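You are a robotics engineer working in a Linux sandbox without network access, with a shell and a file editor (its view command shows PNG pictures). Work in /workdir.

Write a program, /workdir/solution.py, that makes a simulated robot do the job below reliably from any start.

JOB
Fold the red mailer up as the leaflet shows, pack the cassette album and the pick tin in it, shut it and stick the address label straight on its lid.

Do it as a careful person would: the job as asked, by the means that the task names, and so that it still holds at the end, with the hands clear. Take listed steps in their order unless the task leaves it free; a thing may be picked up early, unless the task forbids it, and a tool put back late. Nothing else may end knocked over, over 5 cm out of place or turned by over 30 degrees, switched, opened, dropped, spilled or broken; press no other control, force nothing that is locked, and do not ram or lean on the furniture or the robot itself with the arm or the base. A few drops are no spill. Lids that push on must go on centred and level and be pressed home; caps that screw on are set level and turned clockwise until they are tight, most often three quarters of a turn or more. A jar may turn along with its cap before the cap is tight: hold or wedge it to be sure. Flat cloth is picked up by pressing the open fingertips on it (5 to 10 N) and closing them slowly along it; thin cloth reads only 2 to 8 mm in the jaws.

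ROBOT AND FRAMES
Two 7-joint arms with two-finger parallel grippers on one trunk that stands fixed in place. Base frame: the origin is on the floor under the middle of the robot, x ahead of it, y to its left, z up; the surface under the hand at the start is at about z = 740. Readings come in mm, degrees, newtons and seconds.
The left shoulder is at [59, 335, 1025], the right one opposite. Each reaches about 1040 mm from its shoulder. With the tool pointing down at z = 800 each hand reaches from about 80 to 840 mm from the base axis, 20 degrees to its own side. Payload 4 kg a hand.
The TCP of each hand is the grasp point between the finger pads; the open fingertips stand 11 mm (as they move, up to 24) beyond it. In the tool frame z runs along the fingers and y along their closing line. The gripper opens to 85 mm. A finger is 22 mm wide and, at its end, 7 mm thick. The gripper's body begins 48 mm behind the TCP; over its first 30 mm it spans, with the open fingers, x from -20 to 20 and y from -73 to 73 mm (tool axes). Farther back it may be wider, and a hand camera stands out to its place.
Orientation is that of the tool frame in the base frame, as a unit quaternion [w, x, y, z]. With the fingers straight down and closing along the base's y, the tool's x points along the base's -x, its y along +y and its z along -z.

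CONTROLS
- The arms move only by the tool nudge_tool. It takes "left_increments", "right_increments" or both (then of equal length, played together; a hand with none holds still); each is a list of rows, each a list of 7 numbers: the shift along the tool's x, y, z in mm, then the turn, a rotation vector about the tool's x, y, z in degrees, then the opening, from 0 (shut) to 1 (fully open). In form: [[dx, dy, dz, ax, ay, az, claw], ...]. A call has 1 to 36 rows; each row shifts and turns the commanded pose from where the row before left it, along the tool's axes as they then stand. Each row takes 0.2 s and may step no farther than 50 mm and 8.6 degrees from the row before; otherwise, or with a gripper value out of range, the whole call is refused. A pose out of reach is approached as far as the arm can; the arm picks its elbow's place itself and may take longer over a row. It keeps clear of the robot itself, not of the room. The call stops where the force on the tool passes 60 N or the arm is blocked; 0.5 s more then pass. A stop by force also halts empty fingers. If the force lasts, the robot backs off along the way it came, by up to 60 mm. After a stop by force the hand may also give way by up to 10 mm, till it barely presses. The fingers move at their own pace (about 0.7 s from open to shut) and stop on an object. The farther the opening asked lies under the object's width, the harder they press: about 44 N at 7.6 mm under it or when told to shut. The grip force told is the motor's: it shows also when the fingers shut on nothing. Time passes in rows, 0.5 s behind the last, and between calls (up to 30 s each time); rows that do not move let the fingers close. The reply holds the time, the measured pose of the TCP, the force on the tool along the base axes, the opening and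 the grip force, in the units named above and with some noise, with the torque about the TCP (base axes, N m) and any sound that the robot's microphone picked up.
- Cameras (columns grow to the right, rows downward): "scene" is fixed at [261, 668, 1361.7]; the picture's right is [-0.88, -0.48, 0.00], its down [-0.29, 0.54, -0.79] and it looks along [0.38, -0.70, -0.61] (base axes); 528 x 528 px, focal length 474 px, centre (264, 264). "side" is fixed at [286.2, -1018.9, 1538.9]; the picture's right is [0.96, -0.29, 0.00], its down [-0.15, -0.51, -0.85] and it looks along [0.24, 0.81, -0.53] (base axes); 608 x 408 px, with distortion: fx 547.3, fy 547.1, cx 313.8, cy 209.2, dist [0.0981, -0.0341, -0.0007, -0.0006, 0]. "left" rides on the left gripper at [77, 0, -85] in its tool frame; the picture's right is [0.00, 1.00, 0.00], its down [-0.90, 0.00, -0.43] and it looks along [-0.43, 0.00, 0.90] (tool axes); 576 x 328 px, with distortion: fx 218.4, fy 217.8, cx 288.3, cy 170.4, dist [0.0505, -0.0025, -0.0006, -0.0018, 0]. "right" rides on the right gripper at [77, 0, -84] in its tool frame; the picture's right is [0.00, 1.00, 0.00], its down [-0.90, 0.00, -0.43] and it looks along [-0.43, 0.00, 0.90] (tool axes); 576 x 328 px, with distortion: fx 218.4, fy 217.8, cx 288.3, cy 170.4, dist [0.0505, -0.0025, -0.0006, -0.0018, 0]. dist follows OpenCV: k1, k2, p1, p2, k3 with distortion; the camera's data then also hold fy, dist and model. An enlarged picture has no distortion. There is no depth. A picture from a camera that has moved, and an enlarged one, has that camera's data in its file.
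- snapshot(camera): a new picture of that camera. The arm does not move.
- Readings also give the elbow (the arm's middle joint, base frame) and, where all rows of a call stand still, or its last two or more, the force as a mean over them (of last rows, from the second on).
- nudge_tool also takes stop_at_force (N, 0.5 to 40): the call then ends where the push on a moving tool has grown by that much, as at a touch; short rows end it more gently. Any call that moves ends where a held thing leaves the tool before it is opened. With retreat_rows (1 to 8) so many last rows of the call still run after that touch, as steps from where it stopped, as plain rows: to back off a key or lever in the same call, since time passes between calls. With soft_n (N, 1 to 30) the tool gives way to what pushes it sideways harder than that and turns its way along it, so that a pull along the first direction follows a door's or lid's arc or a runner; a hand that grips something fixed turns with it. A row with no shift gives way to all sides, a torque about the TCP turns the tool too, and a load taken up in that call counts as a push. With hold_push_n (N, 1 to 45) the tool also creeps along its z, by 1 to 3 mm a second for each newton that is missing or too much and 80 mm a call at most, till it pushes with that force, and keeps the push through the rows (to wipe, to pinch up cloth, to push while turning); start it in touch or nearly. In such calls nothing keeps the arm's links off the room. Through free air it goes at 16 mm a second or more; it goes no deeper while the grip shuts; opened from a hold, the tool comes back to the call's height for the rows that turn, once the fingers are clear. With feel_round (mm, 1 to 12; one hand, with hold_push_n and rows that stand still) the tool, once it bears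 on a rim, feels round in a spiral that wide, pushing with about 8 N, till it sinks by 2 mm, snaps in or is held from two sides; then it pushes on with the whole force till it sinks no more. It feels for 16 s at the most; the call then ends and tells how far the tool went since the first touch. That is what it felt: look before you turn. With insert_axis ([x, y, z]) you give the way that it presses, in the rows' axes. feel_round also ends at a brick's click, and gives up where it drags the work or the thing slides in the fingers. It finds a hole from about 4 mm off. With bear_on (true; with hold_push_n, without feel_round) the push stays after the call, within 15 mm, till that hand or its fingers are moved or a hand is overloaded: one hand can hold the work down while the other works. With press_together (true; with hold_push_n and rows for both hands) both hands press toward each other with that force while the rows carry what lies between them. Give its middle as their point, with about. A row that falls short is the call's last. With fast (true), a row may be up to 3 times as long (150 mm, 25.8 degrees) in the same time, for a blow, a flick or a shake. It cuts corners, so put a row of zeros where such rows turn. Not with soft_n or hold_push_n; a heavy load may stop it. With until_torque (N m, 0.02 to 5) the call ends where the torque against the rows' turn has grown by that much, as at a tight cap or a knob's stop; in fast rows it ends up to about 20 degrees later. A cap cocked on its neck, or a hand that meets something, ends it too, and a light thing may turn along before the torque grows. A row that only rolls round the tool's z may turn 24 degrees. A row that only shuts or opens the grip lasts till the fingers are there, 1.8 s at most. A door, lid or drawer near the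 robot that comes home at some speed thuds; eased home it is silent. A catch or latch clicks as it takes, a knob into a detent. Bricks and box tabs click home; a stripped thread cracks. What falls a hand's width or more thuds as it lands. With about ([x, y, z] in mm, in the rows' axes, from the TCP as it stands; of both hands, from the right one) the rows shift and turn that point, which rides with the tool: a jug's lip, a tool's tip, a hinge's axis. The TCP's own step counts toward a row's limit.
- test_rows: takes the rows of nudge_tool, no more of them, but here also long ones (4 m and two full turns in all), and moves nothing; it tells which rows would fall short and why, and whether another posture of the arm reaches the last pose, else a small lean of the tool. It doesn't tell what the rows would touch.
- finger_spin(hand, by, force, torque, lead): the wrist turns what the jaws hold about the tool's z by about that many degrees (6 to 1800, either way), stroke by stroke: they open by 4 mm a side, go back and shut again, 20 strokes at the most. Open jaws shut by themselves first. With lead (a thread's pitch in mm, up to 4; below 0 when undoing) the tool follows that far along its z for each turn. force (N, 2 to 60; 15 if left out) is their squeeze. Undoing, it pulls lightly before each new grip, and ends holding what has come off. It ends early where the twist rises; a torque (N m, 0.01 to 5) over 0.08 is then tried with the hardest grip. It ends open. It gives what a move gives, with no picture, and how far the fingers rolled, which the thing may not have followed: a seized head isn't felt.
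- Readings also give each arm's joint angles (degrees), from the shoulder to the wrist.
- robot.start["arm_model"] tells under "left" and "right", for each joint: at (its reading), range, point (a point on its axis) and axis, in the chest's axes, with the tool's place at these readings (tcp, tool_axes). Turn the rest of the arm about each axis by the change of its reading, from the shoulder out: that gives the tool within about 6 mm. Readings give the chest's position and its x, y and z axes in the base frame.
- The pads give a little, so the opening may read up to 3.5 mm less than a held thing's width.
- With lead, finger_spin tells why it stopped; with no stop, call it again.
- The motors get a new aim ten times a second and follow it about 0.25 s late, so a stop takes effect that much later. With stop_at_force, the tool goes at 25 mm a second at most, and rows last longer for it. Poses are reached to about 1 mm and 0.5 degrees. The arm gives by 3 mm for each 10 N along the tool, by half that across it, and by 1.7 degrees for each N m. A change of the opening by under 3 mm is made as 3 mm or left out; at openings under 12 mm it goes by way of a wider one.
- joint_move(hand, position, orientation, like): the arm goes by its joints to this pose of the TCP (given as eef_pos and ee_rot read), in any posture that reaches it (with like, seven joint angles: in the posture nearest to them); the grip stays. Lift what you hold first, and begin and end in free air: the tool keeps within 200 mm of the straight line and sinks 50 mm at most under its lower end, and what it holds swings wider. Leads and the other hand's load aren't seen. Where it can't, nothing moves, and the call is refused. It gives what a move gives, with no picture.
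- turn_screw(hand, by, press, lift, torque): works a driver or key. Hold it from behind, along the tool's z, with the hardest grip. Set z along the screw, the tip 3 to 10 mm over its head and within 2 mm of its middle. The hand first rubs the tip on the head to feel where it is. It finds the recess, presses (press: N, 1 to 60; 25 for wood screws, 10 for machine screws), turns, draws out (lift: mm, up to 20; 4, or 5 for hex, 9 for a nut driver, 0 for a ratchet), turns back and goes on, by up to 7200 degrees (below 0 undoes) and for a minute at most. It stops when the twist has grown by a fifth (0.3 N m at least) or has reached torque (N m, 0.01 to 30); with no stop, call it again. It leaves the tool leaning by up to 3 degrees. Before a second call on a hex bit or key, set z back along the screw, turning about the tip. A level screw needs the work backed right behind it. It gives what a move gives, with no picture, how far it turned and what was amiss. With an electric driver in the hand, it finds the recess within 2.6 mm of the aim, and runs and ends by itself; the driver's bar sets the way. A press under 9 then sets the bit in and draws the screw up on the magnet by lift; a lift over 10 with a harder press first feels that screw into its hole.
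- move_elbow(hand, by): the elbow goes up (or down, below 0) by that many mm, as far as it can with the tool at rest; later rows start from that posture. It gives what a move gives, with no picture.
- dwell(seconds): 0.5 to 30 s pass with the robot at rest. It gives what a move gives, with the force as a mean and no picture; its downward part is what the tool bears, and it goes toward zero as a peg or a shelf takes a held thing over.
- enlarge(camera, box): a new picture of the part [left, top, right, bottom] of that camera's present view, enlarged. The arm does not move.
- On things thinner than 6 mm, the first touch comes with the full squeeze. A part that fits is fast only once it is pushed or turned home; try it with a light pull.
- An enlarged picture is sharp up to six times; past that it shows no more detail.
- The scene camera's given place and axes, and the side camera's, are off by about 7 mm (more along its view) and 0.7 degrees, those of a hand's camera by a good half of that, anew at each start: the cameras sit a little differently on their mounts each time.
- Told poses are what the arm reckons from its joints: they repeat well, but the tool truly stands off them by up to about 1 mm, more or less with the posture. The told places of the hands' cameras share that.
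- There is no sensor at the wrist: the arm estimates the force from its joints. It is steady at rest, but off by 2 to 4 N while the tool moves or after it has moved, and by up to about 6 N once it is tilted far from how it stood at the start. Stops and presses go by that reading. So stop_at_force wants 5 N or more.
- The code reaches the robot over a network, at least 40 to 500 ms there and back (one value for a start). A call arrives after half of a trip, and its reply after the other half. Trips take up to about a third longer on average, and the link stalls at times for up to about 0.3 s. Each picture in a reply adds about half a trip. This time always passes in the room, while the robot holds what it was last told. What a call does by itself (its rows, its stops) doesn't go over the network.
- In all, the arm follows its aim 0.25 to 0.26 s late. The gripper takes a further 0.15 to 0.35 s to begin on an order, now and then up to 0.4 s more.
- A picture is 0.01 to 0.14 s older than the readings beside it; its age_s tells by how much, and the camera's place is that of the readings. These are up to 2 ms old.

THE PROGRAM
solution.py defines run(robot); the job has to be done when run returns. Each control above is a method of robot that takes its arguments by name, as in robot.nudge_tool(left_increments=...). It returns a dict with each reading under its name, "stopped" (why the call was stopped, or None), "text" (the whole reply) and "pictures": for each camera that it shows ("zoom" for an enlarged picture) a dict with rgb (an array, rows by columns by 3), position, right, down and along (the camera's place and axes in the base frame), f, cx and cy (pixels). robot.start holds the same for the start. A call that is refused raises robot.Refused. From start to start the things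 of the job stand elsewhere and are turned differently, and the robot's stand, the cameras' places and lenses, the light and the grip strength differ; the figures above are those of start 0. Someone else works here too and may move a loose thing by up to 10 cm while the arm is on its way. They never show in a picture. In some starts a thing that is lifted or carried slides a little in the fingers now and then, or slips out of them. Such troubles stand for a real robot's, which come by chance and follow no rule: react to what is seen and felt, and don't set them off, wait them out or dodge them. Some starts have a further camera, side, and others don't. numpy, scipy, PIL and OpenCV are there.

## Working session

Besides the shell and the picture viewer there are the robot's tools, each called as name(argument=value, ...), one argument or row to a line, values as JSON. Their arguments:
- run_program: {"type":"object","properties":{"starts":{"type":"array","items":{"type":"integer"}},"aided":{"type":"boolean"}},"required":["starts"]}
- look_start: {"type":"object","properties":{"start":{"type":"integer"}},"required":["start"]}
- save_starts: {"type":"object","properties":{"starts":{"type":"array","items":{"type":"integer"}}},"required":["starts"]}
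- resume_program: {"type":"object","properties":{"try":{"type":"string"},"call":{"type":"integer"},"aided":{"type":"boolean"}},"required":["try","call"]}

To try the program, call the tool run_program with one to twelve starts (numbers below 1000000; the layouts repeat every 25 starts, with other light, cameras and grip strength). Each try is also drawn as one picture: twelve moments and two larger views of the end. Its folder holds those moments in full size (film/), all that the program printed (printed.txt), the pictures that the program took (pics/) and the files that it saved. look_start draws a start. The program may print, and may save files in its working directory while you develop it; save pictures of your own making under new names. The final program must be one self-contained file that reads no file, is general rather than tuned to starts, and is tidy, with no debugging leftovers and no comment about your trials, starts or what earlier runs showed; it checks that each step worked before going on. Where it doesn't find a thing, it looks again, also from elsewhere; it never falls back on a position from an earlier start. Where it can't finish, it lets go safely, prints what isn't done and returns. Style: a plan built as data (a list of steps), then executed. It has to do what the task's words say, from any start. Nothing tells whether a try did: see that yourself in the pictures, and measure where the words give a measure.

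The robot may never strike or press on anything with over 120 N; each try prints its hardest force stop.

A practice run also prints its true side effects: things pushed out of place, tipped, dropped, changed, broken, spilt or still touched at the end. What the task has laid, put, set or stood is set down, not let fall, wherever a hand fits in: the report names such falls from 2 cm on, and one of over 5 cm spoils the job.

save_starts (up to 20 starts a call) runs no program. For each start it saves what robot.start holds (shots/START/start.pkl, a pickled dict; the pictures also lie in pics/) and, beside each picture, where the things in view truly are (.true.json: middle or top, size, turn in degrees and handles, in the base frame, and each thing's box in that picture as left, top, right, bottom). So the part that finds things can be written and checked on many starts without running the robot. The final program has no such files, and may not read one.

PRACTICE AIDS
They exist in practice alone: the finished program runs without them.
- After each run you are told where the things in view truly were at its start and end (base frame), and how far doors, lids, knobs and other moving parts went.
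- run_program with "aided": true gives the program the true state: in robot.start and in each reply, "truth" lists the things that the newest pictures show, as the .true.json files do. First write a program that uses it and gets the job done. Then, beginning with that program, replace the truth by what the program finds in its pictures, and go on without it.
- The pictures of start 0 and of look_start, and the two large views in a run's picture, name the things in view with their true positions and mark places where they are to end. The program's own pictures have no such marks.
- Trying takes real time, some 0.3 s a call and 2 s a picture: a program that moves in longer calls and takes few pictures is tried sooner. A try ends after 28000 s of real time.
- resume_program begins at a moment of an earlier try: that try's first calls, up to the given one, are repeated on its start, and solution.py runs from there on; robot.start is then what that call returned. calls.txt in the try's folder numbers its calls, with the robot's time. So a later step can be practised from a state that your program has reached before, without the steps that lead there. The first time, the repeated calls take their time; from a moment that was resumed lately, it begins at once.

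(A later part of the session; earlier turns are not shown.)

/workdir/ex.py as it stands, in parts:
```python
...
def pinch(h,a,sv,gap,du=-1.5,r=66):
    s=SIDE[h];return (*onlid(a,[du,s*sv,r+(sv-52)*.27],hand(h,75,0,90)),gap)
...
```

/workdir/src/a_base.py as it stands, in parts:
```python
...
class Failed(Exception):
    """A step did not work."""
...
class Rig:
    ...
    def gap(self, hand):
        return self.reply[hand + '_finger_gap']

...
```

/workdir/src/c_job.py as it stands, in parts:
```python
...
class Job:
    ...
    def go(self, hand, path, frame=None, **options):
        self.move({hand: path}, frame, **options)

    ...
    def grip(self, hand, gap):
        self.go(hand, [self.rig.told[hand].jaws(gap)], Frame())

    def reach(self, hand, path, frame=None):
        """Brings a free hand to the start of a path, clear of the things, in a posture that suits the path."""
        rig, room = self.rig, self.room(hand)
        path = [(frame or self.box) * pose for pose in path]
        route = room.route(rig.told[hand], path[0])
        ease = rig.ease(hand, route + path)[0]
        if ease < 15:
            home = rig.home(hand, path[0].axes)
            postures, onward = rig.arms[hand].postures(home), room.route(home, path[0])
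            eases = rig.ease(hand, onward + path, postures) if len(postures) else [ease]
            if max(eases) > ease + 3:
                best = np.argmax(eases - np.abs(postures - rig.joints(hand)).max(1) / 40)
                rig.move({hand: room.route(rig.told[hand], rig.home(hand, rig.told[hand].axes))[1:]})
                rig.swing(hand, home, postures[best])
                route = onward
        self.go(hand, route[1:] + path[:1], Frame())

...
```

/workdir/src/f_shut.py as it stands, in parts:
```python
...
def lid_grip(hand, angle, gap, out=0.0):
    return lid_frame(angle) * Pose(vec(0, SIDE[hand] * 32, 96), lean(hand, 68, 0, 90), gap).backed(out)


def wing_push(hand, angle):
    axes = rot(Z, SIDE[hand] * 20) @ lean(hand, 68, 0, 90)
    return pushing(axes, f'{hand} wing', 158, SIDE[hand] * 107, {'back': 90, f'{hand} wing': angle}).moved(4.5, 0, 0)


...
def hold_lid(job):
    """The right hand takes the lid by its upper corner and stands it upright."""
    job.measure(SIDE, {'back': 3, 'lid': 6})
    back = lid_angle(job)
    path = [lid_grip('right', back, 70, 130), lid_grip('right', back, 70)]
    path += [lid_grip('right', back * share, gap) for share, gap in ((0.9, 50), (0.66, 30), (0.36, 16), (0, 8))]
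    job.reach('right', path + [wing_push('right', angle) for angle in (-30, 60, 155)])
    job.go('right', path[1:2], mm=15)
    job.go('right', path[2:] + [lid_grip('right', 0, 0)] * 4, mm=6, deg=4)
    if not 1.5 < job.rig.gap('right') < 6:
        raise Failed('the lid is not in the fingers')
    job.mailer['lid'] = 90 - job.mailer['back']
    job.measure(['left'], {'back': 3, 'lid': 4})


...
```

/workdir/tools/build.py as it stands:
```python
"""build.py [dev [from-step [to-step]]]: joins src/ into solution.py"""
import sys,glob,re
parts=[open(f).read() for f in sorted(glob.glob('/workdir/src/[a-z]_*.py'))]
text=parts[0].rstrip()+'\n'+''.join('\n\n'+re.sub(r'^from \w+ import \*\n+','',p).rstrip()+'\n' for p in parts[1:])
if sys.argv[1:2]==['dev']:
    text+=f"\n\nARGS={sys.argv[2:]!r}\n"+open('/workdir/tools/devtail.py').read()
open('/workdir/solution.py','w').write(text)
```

```bash
cd /workdir; ls runs | tail -8; ls runs/072_start8; sed -E 's/ (RFE|RBE|RO|RR|RI|LFE|LBE|LO|LR|LI)=(8[6-9]|9[0-4])//g' runs/072_start8/log.txt | cut -c1-260 | tail -50
```

```text
068_start14
068_start18
068_start5
068_start6
069_start8
070_start8
071_start8
072_start8
calls.txt
film
film.png
log.txt
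pics
printed.txt
shots.pkl
solution.py
state11.pkl
state12.pkl
state13.pkl
state14.pkl
state15.pkl
state16.pkl
193 533s == 11 move the box in from the edge
194 536s move_inward:1262 r[-13,-86,27] F[2,0,-1] e1 g9.5 T(495,3,1) FW=89 BW=84  
195 538s move_inward:1264 r[-12,-86,23] F[0,-1,7] e3 g9.5 T(558,-11,0) FW=89 BW=84  
199 545s   FIT0 move_inward:1265 MAILER x=559.7(+1.7) y=-11.2(-1.2) yaw=0.3(+0.3) BW=85.0(+0.7) L=-0.5(-0.6) m=0.96 n=470 0.1s
200 547s == 12 lean the lid back
202 556s lean_lid_back:1279 l[120,35,88] F[0,0,-2] e2 g0.0 T(561,-10,-1) FW=89 BW=84 L=-55  
204 564s lean_lid_back:1281 l[12,95,183] F[0,0,-2] e1 g0.0 T(558,-10,0) FW=89 BW=84 L=-31  
205 566s lean_lid_back:1283 r[-13,-84,106] F[1,-1,-1] e1 g29.6 T(558,-11,0) FW=89 BW=84 L=-30  
209 571s   FIT1 lean_lid_back:1285 MAILER x=559.4(+1.4) y=-11.2(-0.2) yaw=-0.2(-0.2) BW=85.7(+1.8) L=-32.0(-1.5) m=0.92 n=537 0.1s
211 575s == 13 lay the cassette flat
215 582s   FIT2 lay_cassette:1316 CASSETTE_STANDING x=825.0 y=297.9 yaw=8.7 m=0.99 n=172 cassette[824, 297, 774] y9 t0 0.0s
217 592s swing left [66, 33, 104, 100, 141, -79, -57] 
219 600s lay_cassette:1323/feel:814 l[254,309,47] F[2,0,0] e1 g61.6 T(558,-11,0) L=-30 cassette[824, 297, 774] y9 t0  
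220 603s lay_cassette:1326 l[254,309,47] F[0,-1,-2] e1 g16.7 T(558,-11,0) L=-30 cassette[817, 296, 775] y9 t11  
221 607s lay_cassette:1329/carry:818 l[152,417,38] F[-1,2,-1] e1 g16.7 T(558,-11,0) cassette[724, 405, 772] y0 t61  
222 609s lay_cassette:1331/feel:814 l[152,417,30] F[0,1,0] e1 g16.7 T(558,-11,0) cassette[724, 405, 764] y0 t61  
223 610s lay_cassette:1332/grip:821 l[152,417,29] F[0,0,-1] e1 g22.4 T(558,-11,0) cassette[723, 405, 762] y0 t65  
224 615s lay_cassette:1333 l[118,417,18] F[2,0,-1] e0 g22.4 T(558,-11,0) cassette[719, 404, 748] y0 t90  
225 616s lay_cassette:1334 l[98,417,108] F[1,0,-2] e1 g22.4 T(558,-11,0) cassette[719, 404, 748] y0 t90  
229 623s   FIT3 lay_cassette:1316 CASSETTE_LYING x=720.4 y=404.8 yaw=0.2 m=0.99 n=176 cassette[719, 404, 748] y0 t90 0.0s
230 625s == 14 pack the cassette
234 632s   FIT4 pack:1373 MAILER x=559.6(+1.6) y=-12.5(-1.5) yaw=0.2(+0.2) BW=84.5(+0.6) L=-30.5(-0.0) m=0.96 n=546 0.1s
238 638s   FIT5 pack:1374 CASSETTE_LYING x=720.4 y=404.9 yaw=0.1 m=0.98 n=176 cassette[719, 404, 748] y0 t90 0.0s
240 643s   FIT6 pack:1374 CASSETTE_LYING x=719.3 y=404.0 yaw=0.4 m=1.00 n=88 cassette[719, 404, 748] y0 t90 0.0s
241 647s pack:1374/feel:814 l[160,417,8] F[0,-2,-2] e2 g85.1 T(558,-11,0) cassette[719, 404, 748] y0 t90  
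242 649s pack:1374/take:1365 l[160,417,3] F[1,-2,-2] e1 g69.2 T(558,-11,0) cassette[718, 404, 749] y0 t90  
243 655s pack:1382/carry:818 l[-1,-1,47] F[2,-2,-1] e1 g69.2 T(558,-11,0) FW=89 BW=84 L=-30 cassette[559, -13, 792] y0 t90  
244 658s pack:1383/feel:814 l[0,-1,11] F[1,1,4] e5 g69.2 T(558,-12,0 z3 t2) FW=89 BW=84 cassette[560, -13, 756] y0 t91  
245 660s pack:1384/grip:821 l[0,-1,13] F[0,0,-2] e5 g74.5 T(561,-12,0) FW=86 BW=84 cassette[562, -13, 752] y0 t90  
246 662s pack:1387 l[-1,0,74] F[-1,0,-2] e2 g74.5 T(561,-12,0) FW=86 BW=84 L=-31 cassette[561, -13, 751] y0 t90  
247 664s pack:1388 l[-10,0,134] F[-1,0,-2] e1 g74.5 T(561,-12,0) FW=86 BW=84 L=-31 cassette[561, -13, 751] y0 t90  
251 668s   FIT7 pack:1389 CASSETTE_LYING x=560.9 y=-13.0 yaw=0.3 z=2.0 m=0.51 n=176 cassette[561, -13, 751] y0 t90 0.0s
252 670s == 15 pack the tin
256 678s   FIT8 pack:1373 MAILER x=563.0(+2.0) y=-12.9(-0.9) yaw=0.2(+0.2) BW=84.2(+0.3) L=-31.0(-0.0) m=0.92 n=546 0.1s
260 684s   FIT9 pack:1374 TIN x=721.5 y=261.0 yaw=24.4 m=1.00 n=124 tin[722, 261, 750] y24 t0 0.0s
262 689s   FIT10 pack:1374 TIN x=722.8 y=259.7 yaw=24.3 m=1.00 n=62 tin[722, 261, 750] y24 t0 0.0s
263 693s pack:1374/feel:814 l[160,272,11] F[1,-2,-1] e2 g85.1 T(561,-12,0) FW=86 BW=84 L=-31 tin[722, 261, 750] y24 t0  
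264 696s pack:1374/take:1365 l[160,271,2] F[0,-2,-1] e1 g52.8 T(561,-12,0) FW=86 BW=84 L=-31 tin[721, 260, 750] y24 t0  
265 701s pack:1382/carry:818 l[-1,-1,46] F[0,-1,-3] e2 g52.8 T(561,-12,0) FW=86 BW=84 L=-31 tin[562, -13, 794] y0 t0  
266 703s pack:1383/feel:814 l[-1,-1,22] F[-1,-2,0] e2 g52.8 T(561,-12,0) FW=86 BW=84 tin[561, -12, 770] y0 t0  
267 705s pack:1384/grip:821 l[-1,0,23] F[-1,-2,0] e2 g57.8 T(561,-12,0) FW=86 BW=84 tin[561, -12, 770] y0 t0  
268 707s pack:1387 l[-1,-1,74] F[1,1,-3] e2 g58.1 T(561,-12,0) FW=86 BW=84 L=-31 tin[561, -12, 770] y0 t0  
269 708s pack:1388 l[-11,-1,135] F[2,-2,-3] e2 g58.1 T(561,-12,0) FW=86 BW=84 L=-31 tin[561, -12, 770] y0 t0  
273 712s   FIT11 pack:1389 TIN x=561.0 y=-12.1 yaw=0.3 z=15.4 m=0.98 n=124 tin[561, -12, 770] y0 t0 0.0s
274 714s == 16 hold the lid upright
278 721s   FIT12 hold_lid:1438 MAILER x=563.6(+2.6) y=-12.0(-0.0) yaw=0.0(+0.0) BW=85.6(+1.7) L=-32.3(-1.3) m=0.92 n=534 0.1s
280 730s hold_lid:1443 r[115,-32,129] F[3,2,1] e1 g70.7 T(561,-12,0) BW=84 L=-31  
281 740s hold_lid:1444 r[58,-31,149] F[2,3,3] e1 g8.4 T(542,-9,-5) BW=84 L=-7  
281 740s FAILED the lid is not in the fingers ['hold_lid:1446']
281 740s END failed at 16 hold the lid upright: the lid is not in the fingers T(542,-9,-5) BW=84 L=-7 cassette[542, -12, 751] y-4 t90 tin[543, -11, 770] y-5 t0 label[732, -233, 816] y-25 t0
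```

View /workdir/runs/072_start8/film.png

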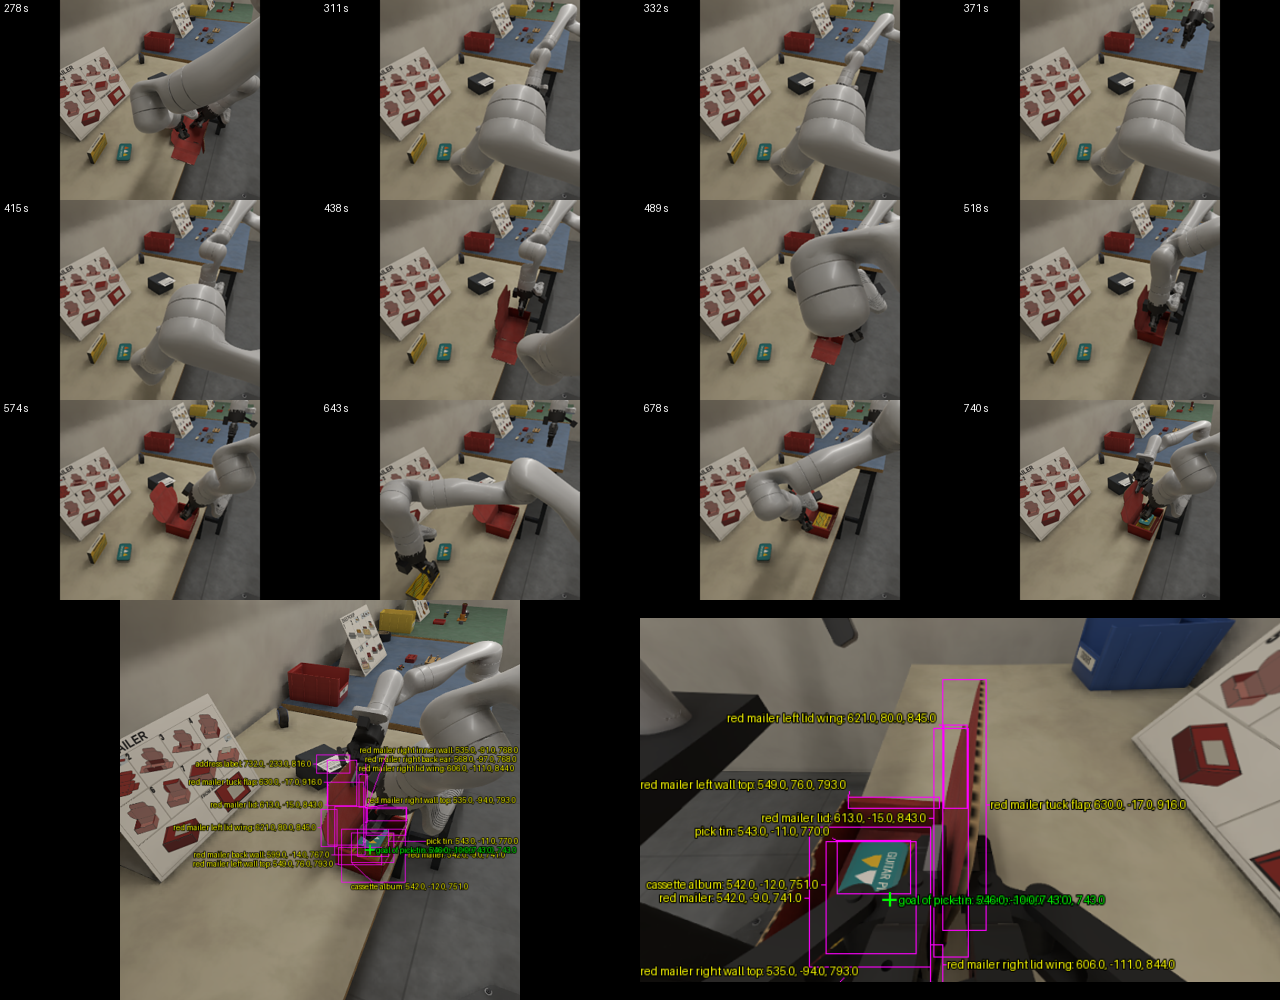

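```bash
cd /workdir; grep -n "def lidhold" -A22 lib.py; grep -n "def wing3" -A16 lib.py; grep -n "def wingflat" -A16 lib.py; ls runs | head -80 | tr '\n' ' '
```

```text
003_start4 004_start4 005_start4 006_start22 007_start9 008_start22 009_start22 010_start22 011_start22 012_start22 013_start9 014_start9 015_start9 016_start22 017_start22 018_start22 019_start22 020_start22 021_start22 022_start22 023_start22 024_start22 025_start22 026_start22 027_start22 028_start22 029_start22 030_start22 031_start22 032_start22 033_start22 034_start22 035_start22 036_start22 037_start22 038_start22 039_start22 040_start22 041_start22 042_start22 043_start22 044_start22 045_start22 046_start22 047_start22 048_start22 049_start22 050_start22 051_start22 052_start22 053_start22 054_start22 055_start22 056_start22 057_start22 058_start22 059_start22 060_start22 061_start22 062_start22 063_start22 064_start22 065_start22 066_start14 066_start18 066_start5 066_start6 067_start5 068_start14 068_start18 068_start5 068_start6 069_start8 070_start8 071_start8 072_start8 
```

```bash
cd /workdir; grep -l "lidhold" runs/*/solution.py lib.py ex.py 2>/dev/null | tr '\n' ' '; echo; grep -n "def lidhold" -A16 runs/057_start22/solution.py; cut -c1-260 runs/056_start22/printed.txt | head -40; tail -5 runs/072_start8/calls.txt | cut -c1-600
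```

```text
runs/042_start22/solution.py runs/043_start22/solution.py runs/047_start22/solution.py ex.py 
596 start box[566, -7, 741] 0 0 | L=4 LBE=89 LFE=89 LIW=86 LLW=60 LOW=89 LWT=93 RBE=89 RWT=91 TF=1 | l[ 23.9 125.7 114.9] F[ 2.  -0.4  1. ] e0 r[ 59.3 -32.8 149.7] F[-1.1 -2.7  5.2] e0  
601 in box[566, -7, 741] 0 0 | BW=85 L=4 LBE=89 LFE=89 LIW=86 LLW=124 LOW=89 LWT=93 RWT=91 TF=1 | l[ 46.4  54.1 119. ] F[2.5 2.7 1.4] e0  
603 flat box[567, -6, 741] 0 0 | BW=85 L=5 LBE=89 LFE=89 LIW=86 LLW=172 LOW=89 LWT=93 RWT=91 TF=1 | l[ 57.2  51.4 119.1] F[3.4 2.1 1.1] e1  
    5.7 24.0 []
614 wing box[567, -4, 741] 0 0 | L=4 LBE=89 LLW=172 LWT=93 RBE=89 RFE=89 RIW=88 RLW=152 ROW=89 RWT=91 TF=1 | r[ 36.  -53.7 103.8] F[-2.5 -4.   2.4] e2  
623 off box[567, -7, 741] 1 0 | L=4 LBE=89 LIW=86 LLW=172 LWT=93 RBE=89 RIW=88 RLW=89 ROW=89 RWT=91 TF=1 | r[  24.9 -124.4  114.2] F[-0.8 -1.3  2.3] e1  
   posture right 25 [-30, 62, -86, 77, 49, 78, 134] [-29, 61, -84, 77, 47, 77, 135]
635 flap box[564, -7, 742] -1 0 | BW=85 L=5 LBE=89 LFE=89 LIW=86 LLW=172 LOW=89 LWT=93 RLW=89 RWT=91 TF=106 | r[ 23.    0.3 152.3] F[ 0.5 -0.7  7.6] e6  
638 40 box[571, -13, 741] 1 0 | BW=85 FW=85 L=45 LFE=89 LIW=86 LLW=172 LOW=89 LWT=93 RLW=89 RWT=91 TF=108 | l[ 16.8  52.3 102.9] F[5.4 2.1 3.4] e2 r[-32.4  -0.3 105.1] F[ 0.3 -1.   2.9] e1  
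641 60 box[574, -13, 741] 3 0 | FW=85 L=64 LFE=89 LIW=86 LLW=172 LOW=89 LWT=93 RFE=89 RLW=89 RWT=91 TF=104 | l[ 3.2 52.  85.1] F[6.1 1.7 2.5] e3 r[-45.5  -0.2  72.4] F[-1.6 -4.   2.6] e1  
   q left [-20, 72, -22, 103, 93, -62, 54]
643 72 box[575, -13, 741] 3 0 | BW=86 FW=85 L=75 LIW=86 LLW=172 LOW=89 LWT=93 RFE=89 RLW=89 RWT=91 TF=104 | l[-2.1 51.7 72.7] F[6.6 2.1 5.2] e3 r[-47.9  -0.3  52.7] F[-2.8 -3.6  5.4] e1  
649 free box[573, -13, 741] 3 0 | BW=86 FW=85 L=76 LBE=89 LFE=89 LIW=86 LLW=172 LOW=89 LWT=93 RFE=89 TF=91 | l[-3.9 51.3 72.5] F[3.8 1.1 5.2] e1 r[-78.8 -30.7 110.6] F[ 0.8 -0.6  0.2] e1  
656 pin box[574, -12, 741] 3 0 | LBE=89 LFE=89 LIW=86 LLW=172 LOW=89 LWT=93 RFE=90 RIW=88 RLW=102 ROW=90 RWT=91 | l[-3.7 51.7 72.4] F[4.6 1.9 3.8] e1 r[-14.  -91.7  53.5] F[-3.2 -1.9 19.8] e11  
658 loose box[574, -12, 741] 3 0 | LBE=89 LFE=89 LIW=86 LLW=156 LOW=89 LWT=93 RFE=90 RIW=88 RLW=100 ROW=90 RWT=91 | l[-4.2 50.9 72.5] F[3.6 1.8 6.3] e3 r[-14.  -91.8  53.5] F[-3.1 -1.9 19.9] e11  
662 out box[573, -11, 741] 4 0 | LFE=89 LIW=86 LLW=103 LOW=89 LWT=93 RBE=90 RFE=90 RIW=88 RLW=89 ROW=90 RWT=91 | l[-17.1  99.5  74.7] F[1.2 0.2 1.4] e1 r[-13.7 -90.4  53.4] F[-2.2  0.  18.8] e11  
672 home box[597, -17, 741] -11 0 | FW=85 L=92 LFE=89 LWT=93 RBE=89 RFE=89 RIW=88 RLW=102 ROW=89 RWT=91 TF=24 | l[-24.3  10.1  61. ] F[-2.9  5.2 14.4] e7 r[-12.3 -93.2  52.3] F[-0.3 -3.3 16.5] e10  
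704 off box[597, -17, 741] -11 0 | BW=85 FW=85 L=92 LWT=93 RBE=90 RFE=90 RIW=88 RLW=89 ROW=90 RWT=91 TF=18 | l[  1.   99.1 151. ] F[-1.   0.5  1.3] e2 r[-12.3 -92.6  52.7] F[-1.2 -3.5 16.7] e11  
729 end box[597, -17, 741] -11 0 | L=58 LFE=89 LIW=86 LLW=103 LOW=89 LWT=93 RFE=89 RLW=89 ROW=89 RWT=91 TF=30 | l[  1.1  98.9 150.5] F[-1.1  0.5  1.2] e2 r[ -11.8 -142.8  152.7] F[-0.9  0.4 -0.7] e1  
277 721.1 s nudge_tool
278 721.6 s snapshot
279 727.1 s nudge_tool
280 729.8 s nudge_tool
281 739.6 s nudge_tool
```

```bash
cd /workdir; grep -n "def lidhold" -A16 ex.py; grep -n "def wing3" -A14 ex.py;  grep -n -i "hold\|lid" runs/047_start22/printed.txt runs/043_start22/printed.txt runs/042_start22/printed.txt| cut -c1-280 | head -20; cut -c1-260 runs/057_start22/printed.txt | head -30
```

```text
186:def lidhold(g,h):
187-    s=SIDE[h];R=hand(h,68,0,90)
188-    path=[([85,s*200,190],R,85),([85,s*150,135],R,85),([85,s*56,100],R,85),([LU+15,s*56,100],R,40),([LU,s*56,100],R,12)]
189-    begin(g,h,path+[([10,s*120,110],R,45)])
190-    g.go(h,path[:1]*3+path[1:3],mm=15);g.go(h,path[3:]+[([LU,s*56,100],R,0)]*4,mm=5);g.st('lidhold',h);txt(g,h)
191-def wingpath(h,gap=44):
192-    s=SIDE[h];R=hand(h,68,0,90);out=[]
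193-    for a in np.linspace(-25,130,14):
194-        c,n=cs(a);r=30
195-        p=np.array([LU-r*n+1.5*c,s*(77+r*c+1.5*n),103])
196-        off=np.interp(a,[60,100],[9,0])   # contact passes from the finger's back to its pad edge
197-        out.append((p+[off+gap/2,s*4*n,0],R,gap))
198-    return out,R
199-def wing2(g,h,hold=3,start=True):
200-    s=SIDE[h];path,R=wingpath(h)
201-    pre=[(path[0][0]+[0,s*90,80],R,44),(path[0][0]+[0,s*40,16],R,44)]
202-    if start: begin(g,h,pre+path);g.go(h,pre[:1]*3)
--
220:def lidhold(g,h):
221-    path=[lidgrip(h,33,70,130),lidgrip(h,33,70)]+[lidgrip(h,a,gp) for a,gp in((30,50),(22,30),(12,16),(0,8))]
222-    begin(g,h,path+[([10,SIDE[h]*120,110],hand(h,68,0,90),45)])
223-    g.go(h,path[:1]*3+path[1:2],mm=15);g.go(h,path[2:]+[lidgrip(h,0,0)]*4,mm=6,deg=4);g.st('lidhold',h);txt(g,h)
224-def ridge(g,h,u=-15,depth=10):
225-    s=SIDE[h];R=hand(h,15,0,90)
226-    p=np.array([u,s*92,54-1.5])
227-    begin(g,h,[(p+[0,s*60,100],R,0),(p,R,0)])
228-    g.go(h,[(p+[0,s*60,100],R,0)]*2+[(p+[0,0,15],R,0)]);g.go(h,[(p-[0,0,depth],R,0)],mm=4);g.st('ridge',h)
229-def flap2(g,h,hold=15,gap=44,v=5):
230-    s=SIDE[h];R=hand(h,25,0,90);path=[];zf=156.5
231-    for a in np.linspace(-25,130,14):
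232-        c,n=cs(a);r=33
233-        off=np.interp(a,[60,100],[9,0])
234-        path.append(([LU-r*n+1.5*c+off+gap/2,s*v,zf+r*c+1.5*n+4.6*n],R,gap))
235-    g.go(h,[([LU+60,s*150,200],R,gap),(np.array(path[0][0])+[0,s*20,30],R,gap)]+path[:1]);g.go(h,path[1:],mm=8);g.st('flap',h)
236-    g.go(h,[([LU+4-a/2,s*v,124],R,a) for a in(32,24,16,8)]+[([LU-1.5,s*v,124],R,0)]*3,mm=5);g.note(g.robot.snapshot(camera=h));g.st('flat',h);txt(g,h)
239:def wing3(g,h,top=155,hold=5,start=True):
240-    s=SIDE[h];R=hand(h,68,0,90)@rot(Z,0);n=h[0].upper()+'LW'
241-    R=rot(Z,s*20)@R
242-    def w(a):
243-        Q,t=geo.frames({'BW':90,n:a})[n]
244-        return (touch(R,Q@[158,s*107,0]+t+[LU-54,0,0],Q[:,2]),R,0)
245-    path=[(w(-30)[0]+[0,s*90,70],R,0)]+[w(a) for a in np.linspace(-30,top,16)]
246-    if start: begin(g,h,path+[([LU,s*48,100],hand(h,68,0,90),0)])
247-    g.go(h,path[:1]*4+path[1:],mm=10);g.note(g.robot.snapshot(camera=h));g.st('wing',h)
248-    g.note(g.robot.dwell(seconds=hold))
249-    g.go(h,[w(a) for a in range(130,49,-20)]+[([25,s*125,115],R)]);g.st('off',h)
250-def wingflat(g,h):
251-    s=SIDE[h];R=hand(h,68,0,90)
252-    P=lambda sv,gap:([LU+5-gap/2,s*sv,100+(sv-48)*.2],R,gap)
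253-    g.go(h,[P(110,34)]*3+[P(80,34),P(52,34)],mm=8);g.st('in',h)
runs/047_start22/printed.txt:20:570 lidhold box[564, -7, 741] 0 0 | BW=84 L=4 LLW=5 LWT=93 RBE=89 RFE=89 RIW=88 ROW=89 RWT=91 TF=2 | r[ 58.4 -32.1 149.7] F[-1.7 -1.7  3.4] e1  
runs/043_start22/printed.txt:2:566 lidhold box[558, -26, 742] 0 0 | BW=84 L=1 LLW=5 LWT=93 RBE=89 RFE=89 RIW=88 ROW=89 RWT=91 TF=4 | r[ 57.3 -31.3 152. ] F[-2.5 -2.2  7.3] e4  
runs/042_start22/printed.txt:2:565 lidhold box[560, -10, 742] -4 0 | BW=84 L=-5 LLW=5 LWT=93 RBE=89 RFE=89 RIW=88 ROW=89 RWT=91 | r[ 56.9 -54.4 104.1] F[-3.9 -1.6 10.1] e5  
650 start box[573, -13, 741] 3 0 | BW=86 FW=85 L=76 LBE=89 LFE=89 LIW=86 LLW=172 LOW=89 LWT=93 RFE=89 RLW=89 TF=91 | l[-4.  51.4 72.5] F[3.9 1.1 5.3] e0 r[-79.4 -31.  110.1] F[ 0.3 -1.1  0.8] e0  
655 on box[573, -13, 741] 3 0 | FW=85 L=76 LBE=89 LFE=89 LIW=86 LLW=172 LOW=89 LWT=93 RFE=89 RLW=89 RWT=91 TF=91 | l[-4.1 51.4 72.3] F[3.  0.8 4.5] e0 r[-20.  -10.1  85.8] F[2.  0.4 4.6] e2  
657 loose box[573, -13, 741] 3 0 | FW=85 L=76 LBE=89 LFE=89 LIW=86 LLW=165 LOW=89 LWT=93 RFE=89 RLW=89 RWT=91 TF=91 | l[-4.  51.8 72.2] F[3.  1.6 6.5] e2 r[-20.3 -10.4  85.3] F[1.9 0.5 4.7] e1  
660 out box[569, 2, 741] 4 0 | FW=85 L=76 LBE=89 LFE=89 LIW=86 LLW=103 LOW=89 LWT=93 RFE=89 RLW=89 RWT=91 TF=91 | l[-17.5  99.4  73.3] F[3.  1.4 1. ] e1 r[-20.5 -10.4  85.3] F[0.9 0.6 3.8] e1  
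664 home box[569, 2, 741] 4 0 | FW=85 L=93 LBE=89 LFE=89 LIW=86 LLW=103 LOW=89 LWT=93 RFE=89 RLW=89 RWT=91 TF=85 | l[-17.5  99.   73.1] F[3.  1.3 1. ] e1 r[-26.6 -10.4  55.8] F[ 0.5 -1.   2.8] e1  
666 away box[569, 2, 741] 4 0 | BW=86 FW=85 L=93 LLW=103 LWT=93 RBE=89 RFE=89 RIW=88 RLW=89 ROW=89 RWT=91 TF=85 | l[-33.5 199.9 103.3] F[1.5 2.1 0.8] e1 r[-26.6 -10.5  55.6] F[ 0.  -1.   2.2] e1  
695 80 box[569, 2, 741] 4 0 | BW=86 FW=85 L=93 LLW=103 LWT=93 RBE=89 RFE=89 RIW=88 RLW=89 ROW=89 RWT=91 TF=85 | l[-33.5 199.4 103.2] F[1.4 1.9 0.8] e1 r[-24.1 -10.9  73.5] F[ 0.   0.2 -1.5] e1  
701 off box[569, 2, 741] 4 0 | LBE=89 LFE=89 LIW=86 LLW=103 LOW=89 LWT=93 RBE=89 RFE=89 RIW=88 RLW=89 ROW=89 RWT=91 | l[-33.5 199.4 103.2] F[1.6 2.1 0.7] e1 r[   0.7 -100.6  150.8] F[ 0.9  1.4 -0.4] e1  
732 end box[569, 2, 741] 4 0 | LBE=89 LFE=89 LIW=86 LLW=103 LOW=89 LWT=93 RBE=89 RFE=89 RIW=88 RLW=89 ROW=89 RWT=91 | l[-33.5 199.4 103.2] F[1.6 2.1 0.6] e1 r[   0.7 -100.5  150.6] F[ 0.8  1.3 -0.3] e1  
```

```bash
cd /workdir; cp solution.py /tmp/dev_solution.py; cat > solution.py <<'E'
import numpy as np
def run(robot):
    def show(r,tag):
        T={t['name']:t for t in r.get('truth') or []}
        print(tag,r['time_s'],r['right_finger_gap'],r['right_finger_force'],r['right_ft_force'],r['right_wrist_torque'],T.get('red mailer',{}).get('centre'),T.get('red mailer',{}).get('yaw'),[(k[11:],T[k].get('now')) for k in T if 'lid' in k or 'flap' in k])
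    show(robot.start,'start')
    show(robot.dwell(seconds=2),'dwell')
    show(robot.snapshot(camera='right'),'snap')
    show(robot.nudge_tool(right_increments=[[0,0,0,0,0,0,0]]*5),'shut')
    show(robot.nudge_tool(right_increments=[[0,0,0,0,0,0,0.25]]*3),'open')
    show(robot.nudge_tool(right_increments=[[0,0,0,0,0,0,0]]*5),'shut')
    show(robot.snapshot(camera='right'),'snap')
E
```

```text
(no output)
```

resume_program(
  try="072_start8",
  call=281,
  aided=true,
)

```text
start 8: the program crashed; ended at 743 s after 2 calls; force stops 0; side effects: order box lid is still touched; order box flap is still touched; picture: runs/073_start8/film.png
truly, at the start (base frame, mm): red mailer middle [601.0, 23.0, 741.0], turned -89.0 degrees; cassette album middle [824.0, 297.0, 774.0], turned -81.0 degrees; red mailer inside top [605.0, 23.0, 743.0], turned -89.0 degrees; pick tin middle [722.0, 261.0, 750.0], turned -66.0 degrees; address label middle [732.0, -233.0, 816.0], turned -115.0 degrees; red mailer right inner wall middle [604.0, -148.0, 741.0], turned to 0.0 degrees (shut 90.0, open 0.0); red mailer right front ear middle [525.0, -87.0, 741.0], turned to -0.0 degrees (shut 90.0, open 0.0); red mailer right wall top middle [603.0, -120.0, 741.0], turned to 0.0 degrees (shut 90.0, open 0.0); red mailer right outer wall middle [603.0, -91.0, 741.0], turned to -0.0 degrees (shut 90.0, open 0.0); red mailer right back ear middle [681.0, -85.0, 741.0], turned to 0.0 degrees (shut 90.0, open 0.0); red mailer front wall middle [522.0, 22.0, 741.0], turned to 0.0 degrees (shut 90.0, open 0.0); red mailer left front ear middle [522.0, 130.0, 741.0], turned to -0.0 degrees (shut 90.0, open 0.0); red mailer left inner wall middle [599.0, 194.0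, 741.0], turned to 0.0 degrees (shut 90.0, open 0.0); red mailer left wall top middle [599.0, 166.0, 741.0], turned to 0.0 degrees (shut 90.0, open 0.0); red mailer left outer wall middle [600.0, 137.0, 741.0], turned to -0.0 degrees (shut 90.0, open 0.0); label feeder middle [780.0, -256.0, 777.0], turned -115.0 degrees
truly, at the end (base frame, mm): red mailer middle [542.0, -9.0, 741.0], turned -95.0 degrees; cassette album middle [542.0, -12.0, 751.0], turned -94.0 degrees; red mailer inside top [546.0, -10.0, 743.0], turned -95.0 degrees; pick tin middle [543.0, -11.0, 770.0], turned -95.0 degrees; address label middle [732.0, -233.0, 816.0], turned -115.0 degrees; red mailer tuck flap middle [630.0, -17.0, 916.0], turned to 2.1 degrees (shut 90.0, open 0.0); red mailer right lid wing middle [606.0, -111.0, 844.0], turned to 0.0 degrees (shut 90.0, open 0.0); red mailer lid middle [613.0, -15.0, 843.0], turned to -7.3 degrees (shut 90.0, open 0.0); red mailer right wall top middle [535.0, -94.0, 793.0], turned to 88.6 degrees (shut 90.0, open 0.0); red mailer back wall middle [599.0, -14.0, 767.0], turned to 83.9 degrees (shut 90.0, open 0.0); red mailer right back ear middle [568.0, -97.0, 768.0], turned to 89.4 degrees (shut 90.0, open 0.0); red mailer left lid wing middle [621.0, 80.0, 845.0], turned to 2.4 degrees (shut 90.0, open 0.0); red mailer right inner wall middle [535.0, -91.0, 768.0], turned to 90.6 degrees (shut 90.0, open 0.0); red mailer right outer wall middle [535.0, -98.0, 767.0], turned to 89.4 degrees (shut 90.0, open 0.0); red mailer left wall top middle [549.0, 76.0, 793.0], turned to 89.8 degrees (shut 90.0, open 0.0); red mailer right front ear middle [503.0, -92.0, 767.0], turned to 89.4 degrees (shut 90.0, open 0.0)
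truly, parts that move: red mailer right inner wall turns from 90 (shut) to 0 (open) degrees: 0 at the start, 0 to 90.6 on the way, 90.6 at the end; red mailer right front ear turns from 90 (shut) to 0 (open) degrees: -0 at the start, -0 to 89.5 on the way, 89.4 at the end; red mailer right wall top turns from 90 (shut) to 0 (open) degrees: 0 at the start, 0 to 90.1 on the way, 88.6 at the end; red mailer right outer wall turns from 90 (shut) to 0 (open) degrees: -0 at the start, -0 to 89.6 on the way, 89.4 at the end; red mailer right back ear turns from 90 (shut) to 0 (open) degrees: 0 at the start, 0 to 89.4 on the way, 89.4 at the end; red mailer front wall turns from 90 (shut) to 0 (open) degrees: 0 at the start, 0 to 89.2 on the way, 86.4 at the end; red mailer left front ear turns from 90 (shut) to 0 (open) degrees: -0 at the start, -0 to -0 on the way, -0 at the end; red mailer left inner wall turns from 90 (shut) to 0 (open) degrees: 0 at the start, 0 to 89.4 on the way, 89.4 at the end
start 739.6 8.4 6.8 [1.6, 3.1, 2.7] [-0.22, 0.38, 0.41] [542.0, -9.0, 741.0] -95.0 [('tuck flap', 2.1), ('right lid wing', 0.0), ('lid', -7.3), ('left lid wing', 2.4)]
dwell 742.5 8.4 6.9 [1.6, 3.1, 2.7] [-0.2, 0.38, 0.41] [542.0, -9.0, 741.0] -95.0 [('tuck flap', 2.1), ('right lid wing', 0.0), ('lid', -7.3), ('left lid wing', 2.4)]
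Traceback (most recent call last):
  File "solution.py", line 8, in run
    show(robot.snapshot(camera='right'),'snap')
    ~~~~^^^^^^^^^^^^^^^^^^^^^^^^^^^^^^^^^^^^^^^
  File "solution.py", line 5, in show
    print(tag,r['time_s'],r['right_finger_gap'],r['right_finger_force'],r['right_ft_force'],r['right_wrist_torque'],T.get('red mailer',{}).get('centre'),T.get('red mailer',{}).get('yaw'),[(k[11:],T[k].get('now')) for k in T if 'lid' in k or 'flap' in k])
              ~^^^^^^^^^^
KeyError: 'time_s'
```

```bash
cd /workdir; sed -i "s/    show(robot.snapshot(camera='right'),'snap')/    robot.snapshot(camera='right')/" solution.py
```

```text
(no output)
```

resume_program(
  try="072_start8",
  call=281,
  aided=true,
)

```text
start 8: the program ran to its end; ended at 750 s after 6 calls; force stops 0; side effects: order box lid is still touched; order box flap is still touched; picture: runs/074_start8/film.png
truly, at the start (base frame, mm): red mailer middle [601.0, 23.0, 741.0], turned -89.0 degrees; cassette album middle [824.0, 297.0, 774.0], turned -81.0 degrees; red mailer inside top [605.0, 23.0, 743.0], turned -89.0 degrees; pick tin middle [722.0, 261.0, 750.0], turned -66.0 degrees; address label middle [732.0, -233.0, 816.0], turned -115.0 degrees; red mailer right inner wall middle [604.0, -148.0, 741.0], turned to 0.0 degrees (shut 90.0, open 0.0); red mailer right front ear middle [525.0, -87.0, 741.0], turned to -0.0 degrees (shut 90.0, open 0.0); red mailer right wall top middle [603.0, -120.0, 741.0], turned to 0.0 degrees (shut 90.0, open 0.0); red mailer right outer wall middle [603.0, -91.0, 741.0], turned to -0.0 degrees (shut 90.0, open 0.0); red mailer right back ear middle [681.0, -85.0, 741.0], turned to 0.0 degrees (shut 90.0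, open 0.0); red mailer front wall middle [522.0, 22.0, 741.0], turned to 0.0 degrees (shut 90.0, open 0.0); red mailer left front ear middle [522.0, 130.0, 741.0], turned to -0.0 degrees (shut 90.0, open 0.0); red mailer left inner wall middle [599.0, 194.0, 741.0], turned to 0.0 degrees (shut 90.0, open 0.0); red mailer left wall top middle [599.0, 166.0, 741.0], turned to 0.0 degrees (shut 90.0, open 0.0); red mailer left outer wall middle [600.0, 137.0, 741.0], turned to -0.0 degrees (shut 90.0, open 0.0); label feeder middle [780.0, -256.0, 777.0], turned -115.0 degrees
truly, at the end (base frame, mm): red mailer middle [551.0, -17.0, 741.0], turned -89.0 degrees; cassette album middle [548.0, -18.0, 751.0], turned -91.0 degrees; red mailer inside top [555.0, -17.0, 743.0], turned -89.0 degrees; pick tin middle [548.0, -17.0, 770.0], turned -91.0 degrees; address label middle [732.0, -233.0, 816.0], turned -115.0 degrees; red mailer tuck flap middle [621.0, -16.0, 918.0], turned to 4.9 degrees (shut 90.0, open 0.0); red mailer right lid wing middle [617.0, -111.0, 846.0], turned to 0.0 degrees (shut 90.0, open 0.0); red mailer lid middle [615.0, -16.0, 844.0], turned to 0.3 degrees (shut 90.0, open 0.0); red mailer right wall top middle [552.0, -102.0, 793.0], turned to 88.6 degrees (shut 90.0, open 0.0); red mailer right back ear middle [585.0, -101.0, 768.0], turned to 89.4 degrees (shut 90.0, open 0.0); red mailer back wall middle [607.0, -16.0, 767.0], turned to 83.9 degrees (shut 90.0, open 0.0); red mailer right inner wall middle [552.0, -98.0, 768.0], turned to 90.6 degrees (shut 90.0, open 0.0); red mailer left lid wing middle [613.0, 80.0, 846.0], turned to 2.4 degrees (shut 90.0, open 0.0); red mailer right outer wall middle [552.0, -105.0, 767.0], turned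 to 89.4 degrees (shut 90.0, open 0.0); red mailer left wall top middle [549.0, 69.0, 793.0], turned to 89.8 degrees (shut 90.0, open 0.0); red mailer front wall middle [495.0, -17.0, 767.0], turned to 86.4 degrees (shut 90.0, open 0.0)
truly, parts that move: red mailer right inner wall turns from 90 (shut) to 0 (open) degrees: 0 at the start, 0 to 90.6 on the way, 90.6 at the end; red mailer right front ear turns from 90 (shut) to 0 (open) degrees: -0 at the start, -0 to -0 on the way, -0 at the end; red mailer right wall top turns from 90 (shut) to 0 (open) degrees: 0 at the start, 0 to 88.6 on the way, 88.6 at the end; red mailer right outer wall turns from 90 (shut) to 0 (open) degrees: -0 at the start, -0 to 89.4 on the way, 89.4 at the end; red mailer right back ear turns from 90 (shut) to 0 (open) degrees: 0 at the start, 0 to 89.4 on the way, 89.4 at the end; red mailer front wall turns from 90 (shut) to 0 (open) degrees: 0 at the start, 0 to 86.4 on the way, 86.4 at the end; red mailer left front ear turns from 90 (shut) to 0 (open) degrees: -0 at the start, -0 to 89.4 on the way, 89.4 at the end; red mailer left inner wall turns from 90 (shut) to 0 (open) degrees: 0 at the start, 0 to 0 on the way, 0 at the end
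start 739.6 8.4 6.8 [1.6, 3.1, 2.7] [-0.22, 0.38, 0.41] [542.0, -9.0, 741.0] -95.0 [('tuck flap', 2.1), ('right lid wing', 0.0), ('lid', -7.3), ('left lid wing', 2.4)]
dwell 742.5 8.4 6.9 [1.6, 3.1, 2.7] [-0.2, 0.38, 0.41] [542.0, -9.0, 741.0] -95.0 [('tuck flap', 2.1), ('right lid wing', 0.0), ('lid', -7.3), ('left lid wing', 2.4)]
shut 744.9 8.4 6.6 [1.6, 3.1, 2.8] [-0.22, 0.39, 0.41] [542.0, -9.0, 741.0] -95.0 [('tuck flap', 2.1), ('right lid wing', 0.0), ('lid', -7.3), ('left lid wing', 2.4)]
open 746.9 21.7 0.1 [3.0, 2.1, 1.9] [-0.17, 0.28, 0.51] [542.0, -9.0, 742.0] -95.0 [('tuck flap', 1.6), ('right lid wing', 0.0), ('lid', -10.5), ('left lid wing', 2.4)]
shut 749.3 4.2 17.3 [1.4, 1.9, 6.3] [-0.16, 0.55, 0.61] [551.0, -17.0, 741.0] -89.0 [('tuck flap', 4.9), ('right lid wing', 0.0), ('lid', 0.3), ('left lid wing', 2.4)]
```

```bash
cd /workdir; python3 - <<'E'
import re
p='src/c_job.py';s=open(p).read()
s=s.replace('''    def reach(self, hand, path, frame=None):
''','''    def pinch(self, hand, what, thinnest, thickest):
        """Shuts the fingers on card.  They halt at a firm touch, so card that stood askew takes another go."""
        for _ in range(3):
            self.grip(hand, 0)
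            if self.rig.gap(hand) < thickest:
                break
            self.grip(hand, self.rig.gap(hand) + 8)
        if not thinnest < self.rig.gap(hand) < thickest:
            raise Failed(f'the {what} is not in the fingers')

    def reach(self, hand, path, frame=None):
''')
open(p,'w').write(s)
p='src/f_shut.py';s=open(p).read()
a=s.index("    path = [lid_grip('right', back, 70, 130)");b=s.index("    job.mailer['lid'] = 90 - job.mailer['back']")
s=s[:a]+'''    path = [lid_grip('right', back, 70, 130), lid_grip('right', back, 70)]
    upright = [lid_grip('right', angle, 0) for angle in np.linspace(back, 0, 10)]
    job.reach('right', path + upright + [wing_push('right', angle) for angle in (-30, 60, 155)])
    job.go('right', path[1:], mm=15)
    job.go('right', [lid_grip('right', back, gap) for gap in (50, 35, 22, 14)])
    job.pinch('right', 'lid', 1.5, 4.5)
    job.go('right', upright, mm=6, deg=4)
'''+s[b:]
open(p,'w').write(s)
E
python3 tools/build.py dev from=072
cat > tools/lg.sh <<'E'
#!/bin/bash
# lg.sh RUN [from-step [to-step]] : compact log
f=$(ls -d /workdir/runs/$1*/log.txt | head -1)
awk -v a="${2:-0}" -v b="${3:-99}" '$3=="=="{s=$4} (s>=a&&s<=b)||$3=="END"' $f | sed -E 's/ (RFE|RBE|RO|RR|RI|LFE|LBE|LO|LR|LI)=(8[6-9]|9[0-4])//g' | cut -c1-${W:-230}
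E
chmod +x tools/lg.sh
```

```text
(no output)
```

resume_program(
  try="072_start8",
  call=274,
  aided=true,
)

```text
start 8: the program ran to its end; ended at 1022 s after 113 calls; force stops 0; side effects: order label on the floor; picture: runs/075_start8/film.png
truly, at the start (base frame, mm): red mailer middle [601.0, 23.0, 741.0], turned -89.0 degrees; cassette album middle [824.0, 297.0, 774.0], turned -81.0 degrees; red mailer inside top [605.0, 23.0, 743.0], turned -89.0 degrees; pick tin middle [722.0, 261.0, 750.0], turned -66.0 degrees; address label middle [732.0, -233.0, 816.0], turned -115.0 degrees; red mailer right inner wall middle [604.0, -148.0, 741.0], turned to 0.0 degrees (shut 90.0, open 0.0); red mailer right front ear middle [525.0, -87.0, 741.0], turned to -0.0 degrees (shut 90.0, open 0.0); red mailer right wall top middle [603.0, -120.0, 741.0], turned to 0.0 degrees (shut 90.0, open 0.0); red mailer right outer wall middle [603.0, -91.0, 741.0], turned to -0.0 degrees (shut 90.0, open 0.0); red mailer right back ear middle [681.0, -85.0, 741.0], turned to 0.0 degrees (shut 90.0, open 0.0); red mailer front wall middle [522.0, 22.0, 741.0], turned to 0.0 degrees (shut 90.0, open 0.0); red mailer left front ear middle [522.0, 130.0, 741.0], turned to -0.0 degrees (shut 90.0, open 0.0); red mailer left inner wall middle [599.0, 194.0, 741.0], turned to 0.0 degrees (shut 90.0, open 0.0); red mailer left wall top middle [599.0, 166.0, 741.0], turned to 0.0 degrees (shut 90.0, open 0.0); red mailer left outer wall middle [600.0, 137.0, 741.0], turned to -0.0 degrees (shut 90.0, open 0.0); label feeder middle [780.0, -256.0, 777.0], turned -115.0 degrees
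truly, at the end (base frame, mm): red mailer middle [540.0, -89.0, 741.0], turned -74.0 degrees; cassette album middle [530.0, -95.0, 751.0], turned -74.0 degrees; red mailer inside top [543.0, -88.0, 743.0], turned -74.0 degrees; pick tin middle [532.0, -91.0, 770.0], turned -74.0 degrees; address label middle [503.0, -257.0, 0.0], turned -150.0 degrees; red mailer right wall top middle [563.0, -171.0, 793.0], turned to 88.6 degrees (shut 90.0, open 0.0); red mailer right lid wing middle [567.0, -162.0, 774.0], turned to 88.6 degrees (shut 90.0, open 0.0); red mailer right outer wall middle [564.0, -174.0, 767.0], turned to 89.4 degrees (shut 90.0, open 0.0); red mailer right inner wall middle [562.0, -168.0, 768.0], turned to 90.6 degrees (shut 90.0, open 0.0); red mailer tuck flap middle [493.0, -103.0, 771.0], turned to 82.5 degrees (shut 90.0, open 0.0); red mailer front wall middle [486.0, -105.0, 767.0], turned to 86.4 degrees (shut 90.0, open 0.0); red mailer lid middle [546.0, -87.0, 793.0], turned to 95.5 degrees (shut 90.0, open 0.0); red mailer back wall middle [594.0, -74.0, 767.0], turned to 84.0 degrees (shut 90.0, open 0.0); red mailer left wall top middle [516.0, -8.0, 793.0], turned to 89.7 degrees (shut 90.0, open 0.0); red mailer left lid wing middle [524.0, -18.0, 775.0], turned to 103.3 degrees (shut 90.0, open 0.0); red mailer left inner wall middle [517.0, -11.0, 768.0], turned to 89.5 degrees (shut 90.0, open 0.0)
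truly, parts that move: red mailer right inner wall turns from 90 (shut) to 0 (open) degrees: 0 at the start, 0 to 90.6 on the way, 90.6 at the end; red mailer right front ear turns from 90 (shut) to 0 (open) degrees: -0 at the start, -0 to 89.5 on the way, 89.4 at the end; red mailer right wall top turns from 90 (shut) to 0 (open) degrees: 0 at the start, 0 to 90.1 on the way, 88.6 at the end; red mailer right outer wall turns from 90 (shut) to 0 (open) degrees: -0 at the start, -0 to 89.8 on the way, 89.4 at the end; red mailer right back ear turns from 90 (shut) to 0 (open) degrees: 0 at the start, 0 to 89.4 on the way, 89.4 at the end; red mailer front wall turns from 90 (shut) to 0 (open) degrees: 0 at the start, 0 to 89.2 on the way, 86.4 at the end; red mailer left front ear turns from 90 (shut) to 0 (open) degrees: -0 at the start, -0 to 89.4 on the way, 89.4 at the end; red mailer left inner wall turns from 90 (shut) to 0 (open) degrees: 0 at the start, 0 to 89.5 on the way, 89.5 at the end
all done 1022s real 512s
```

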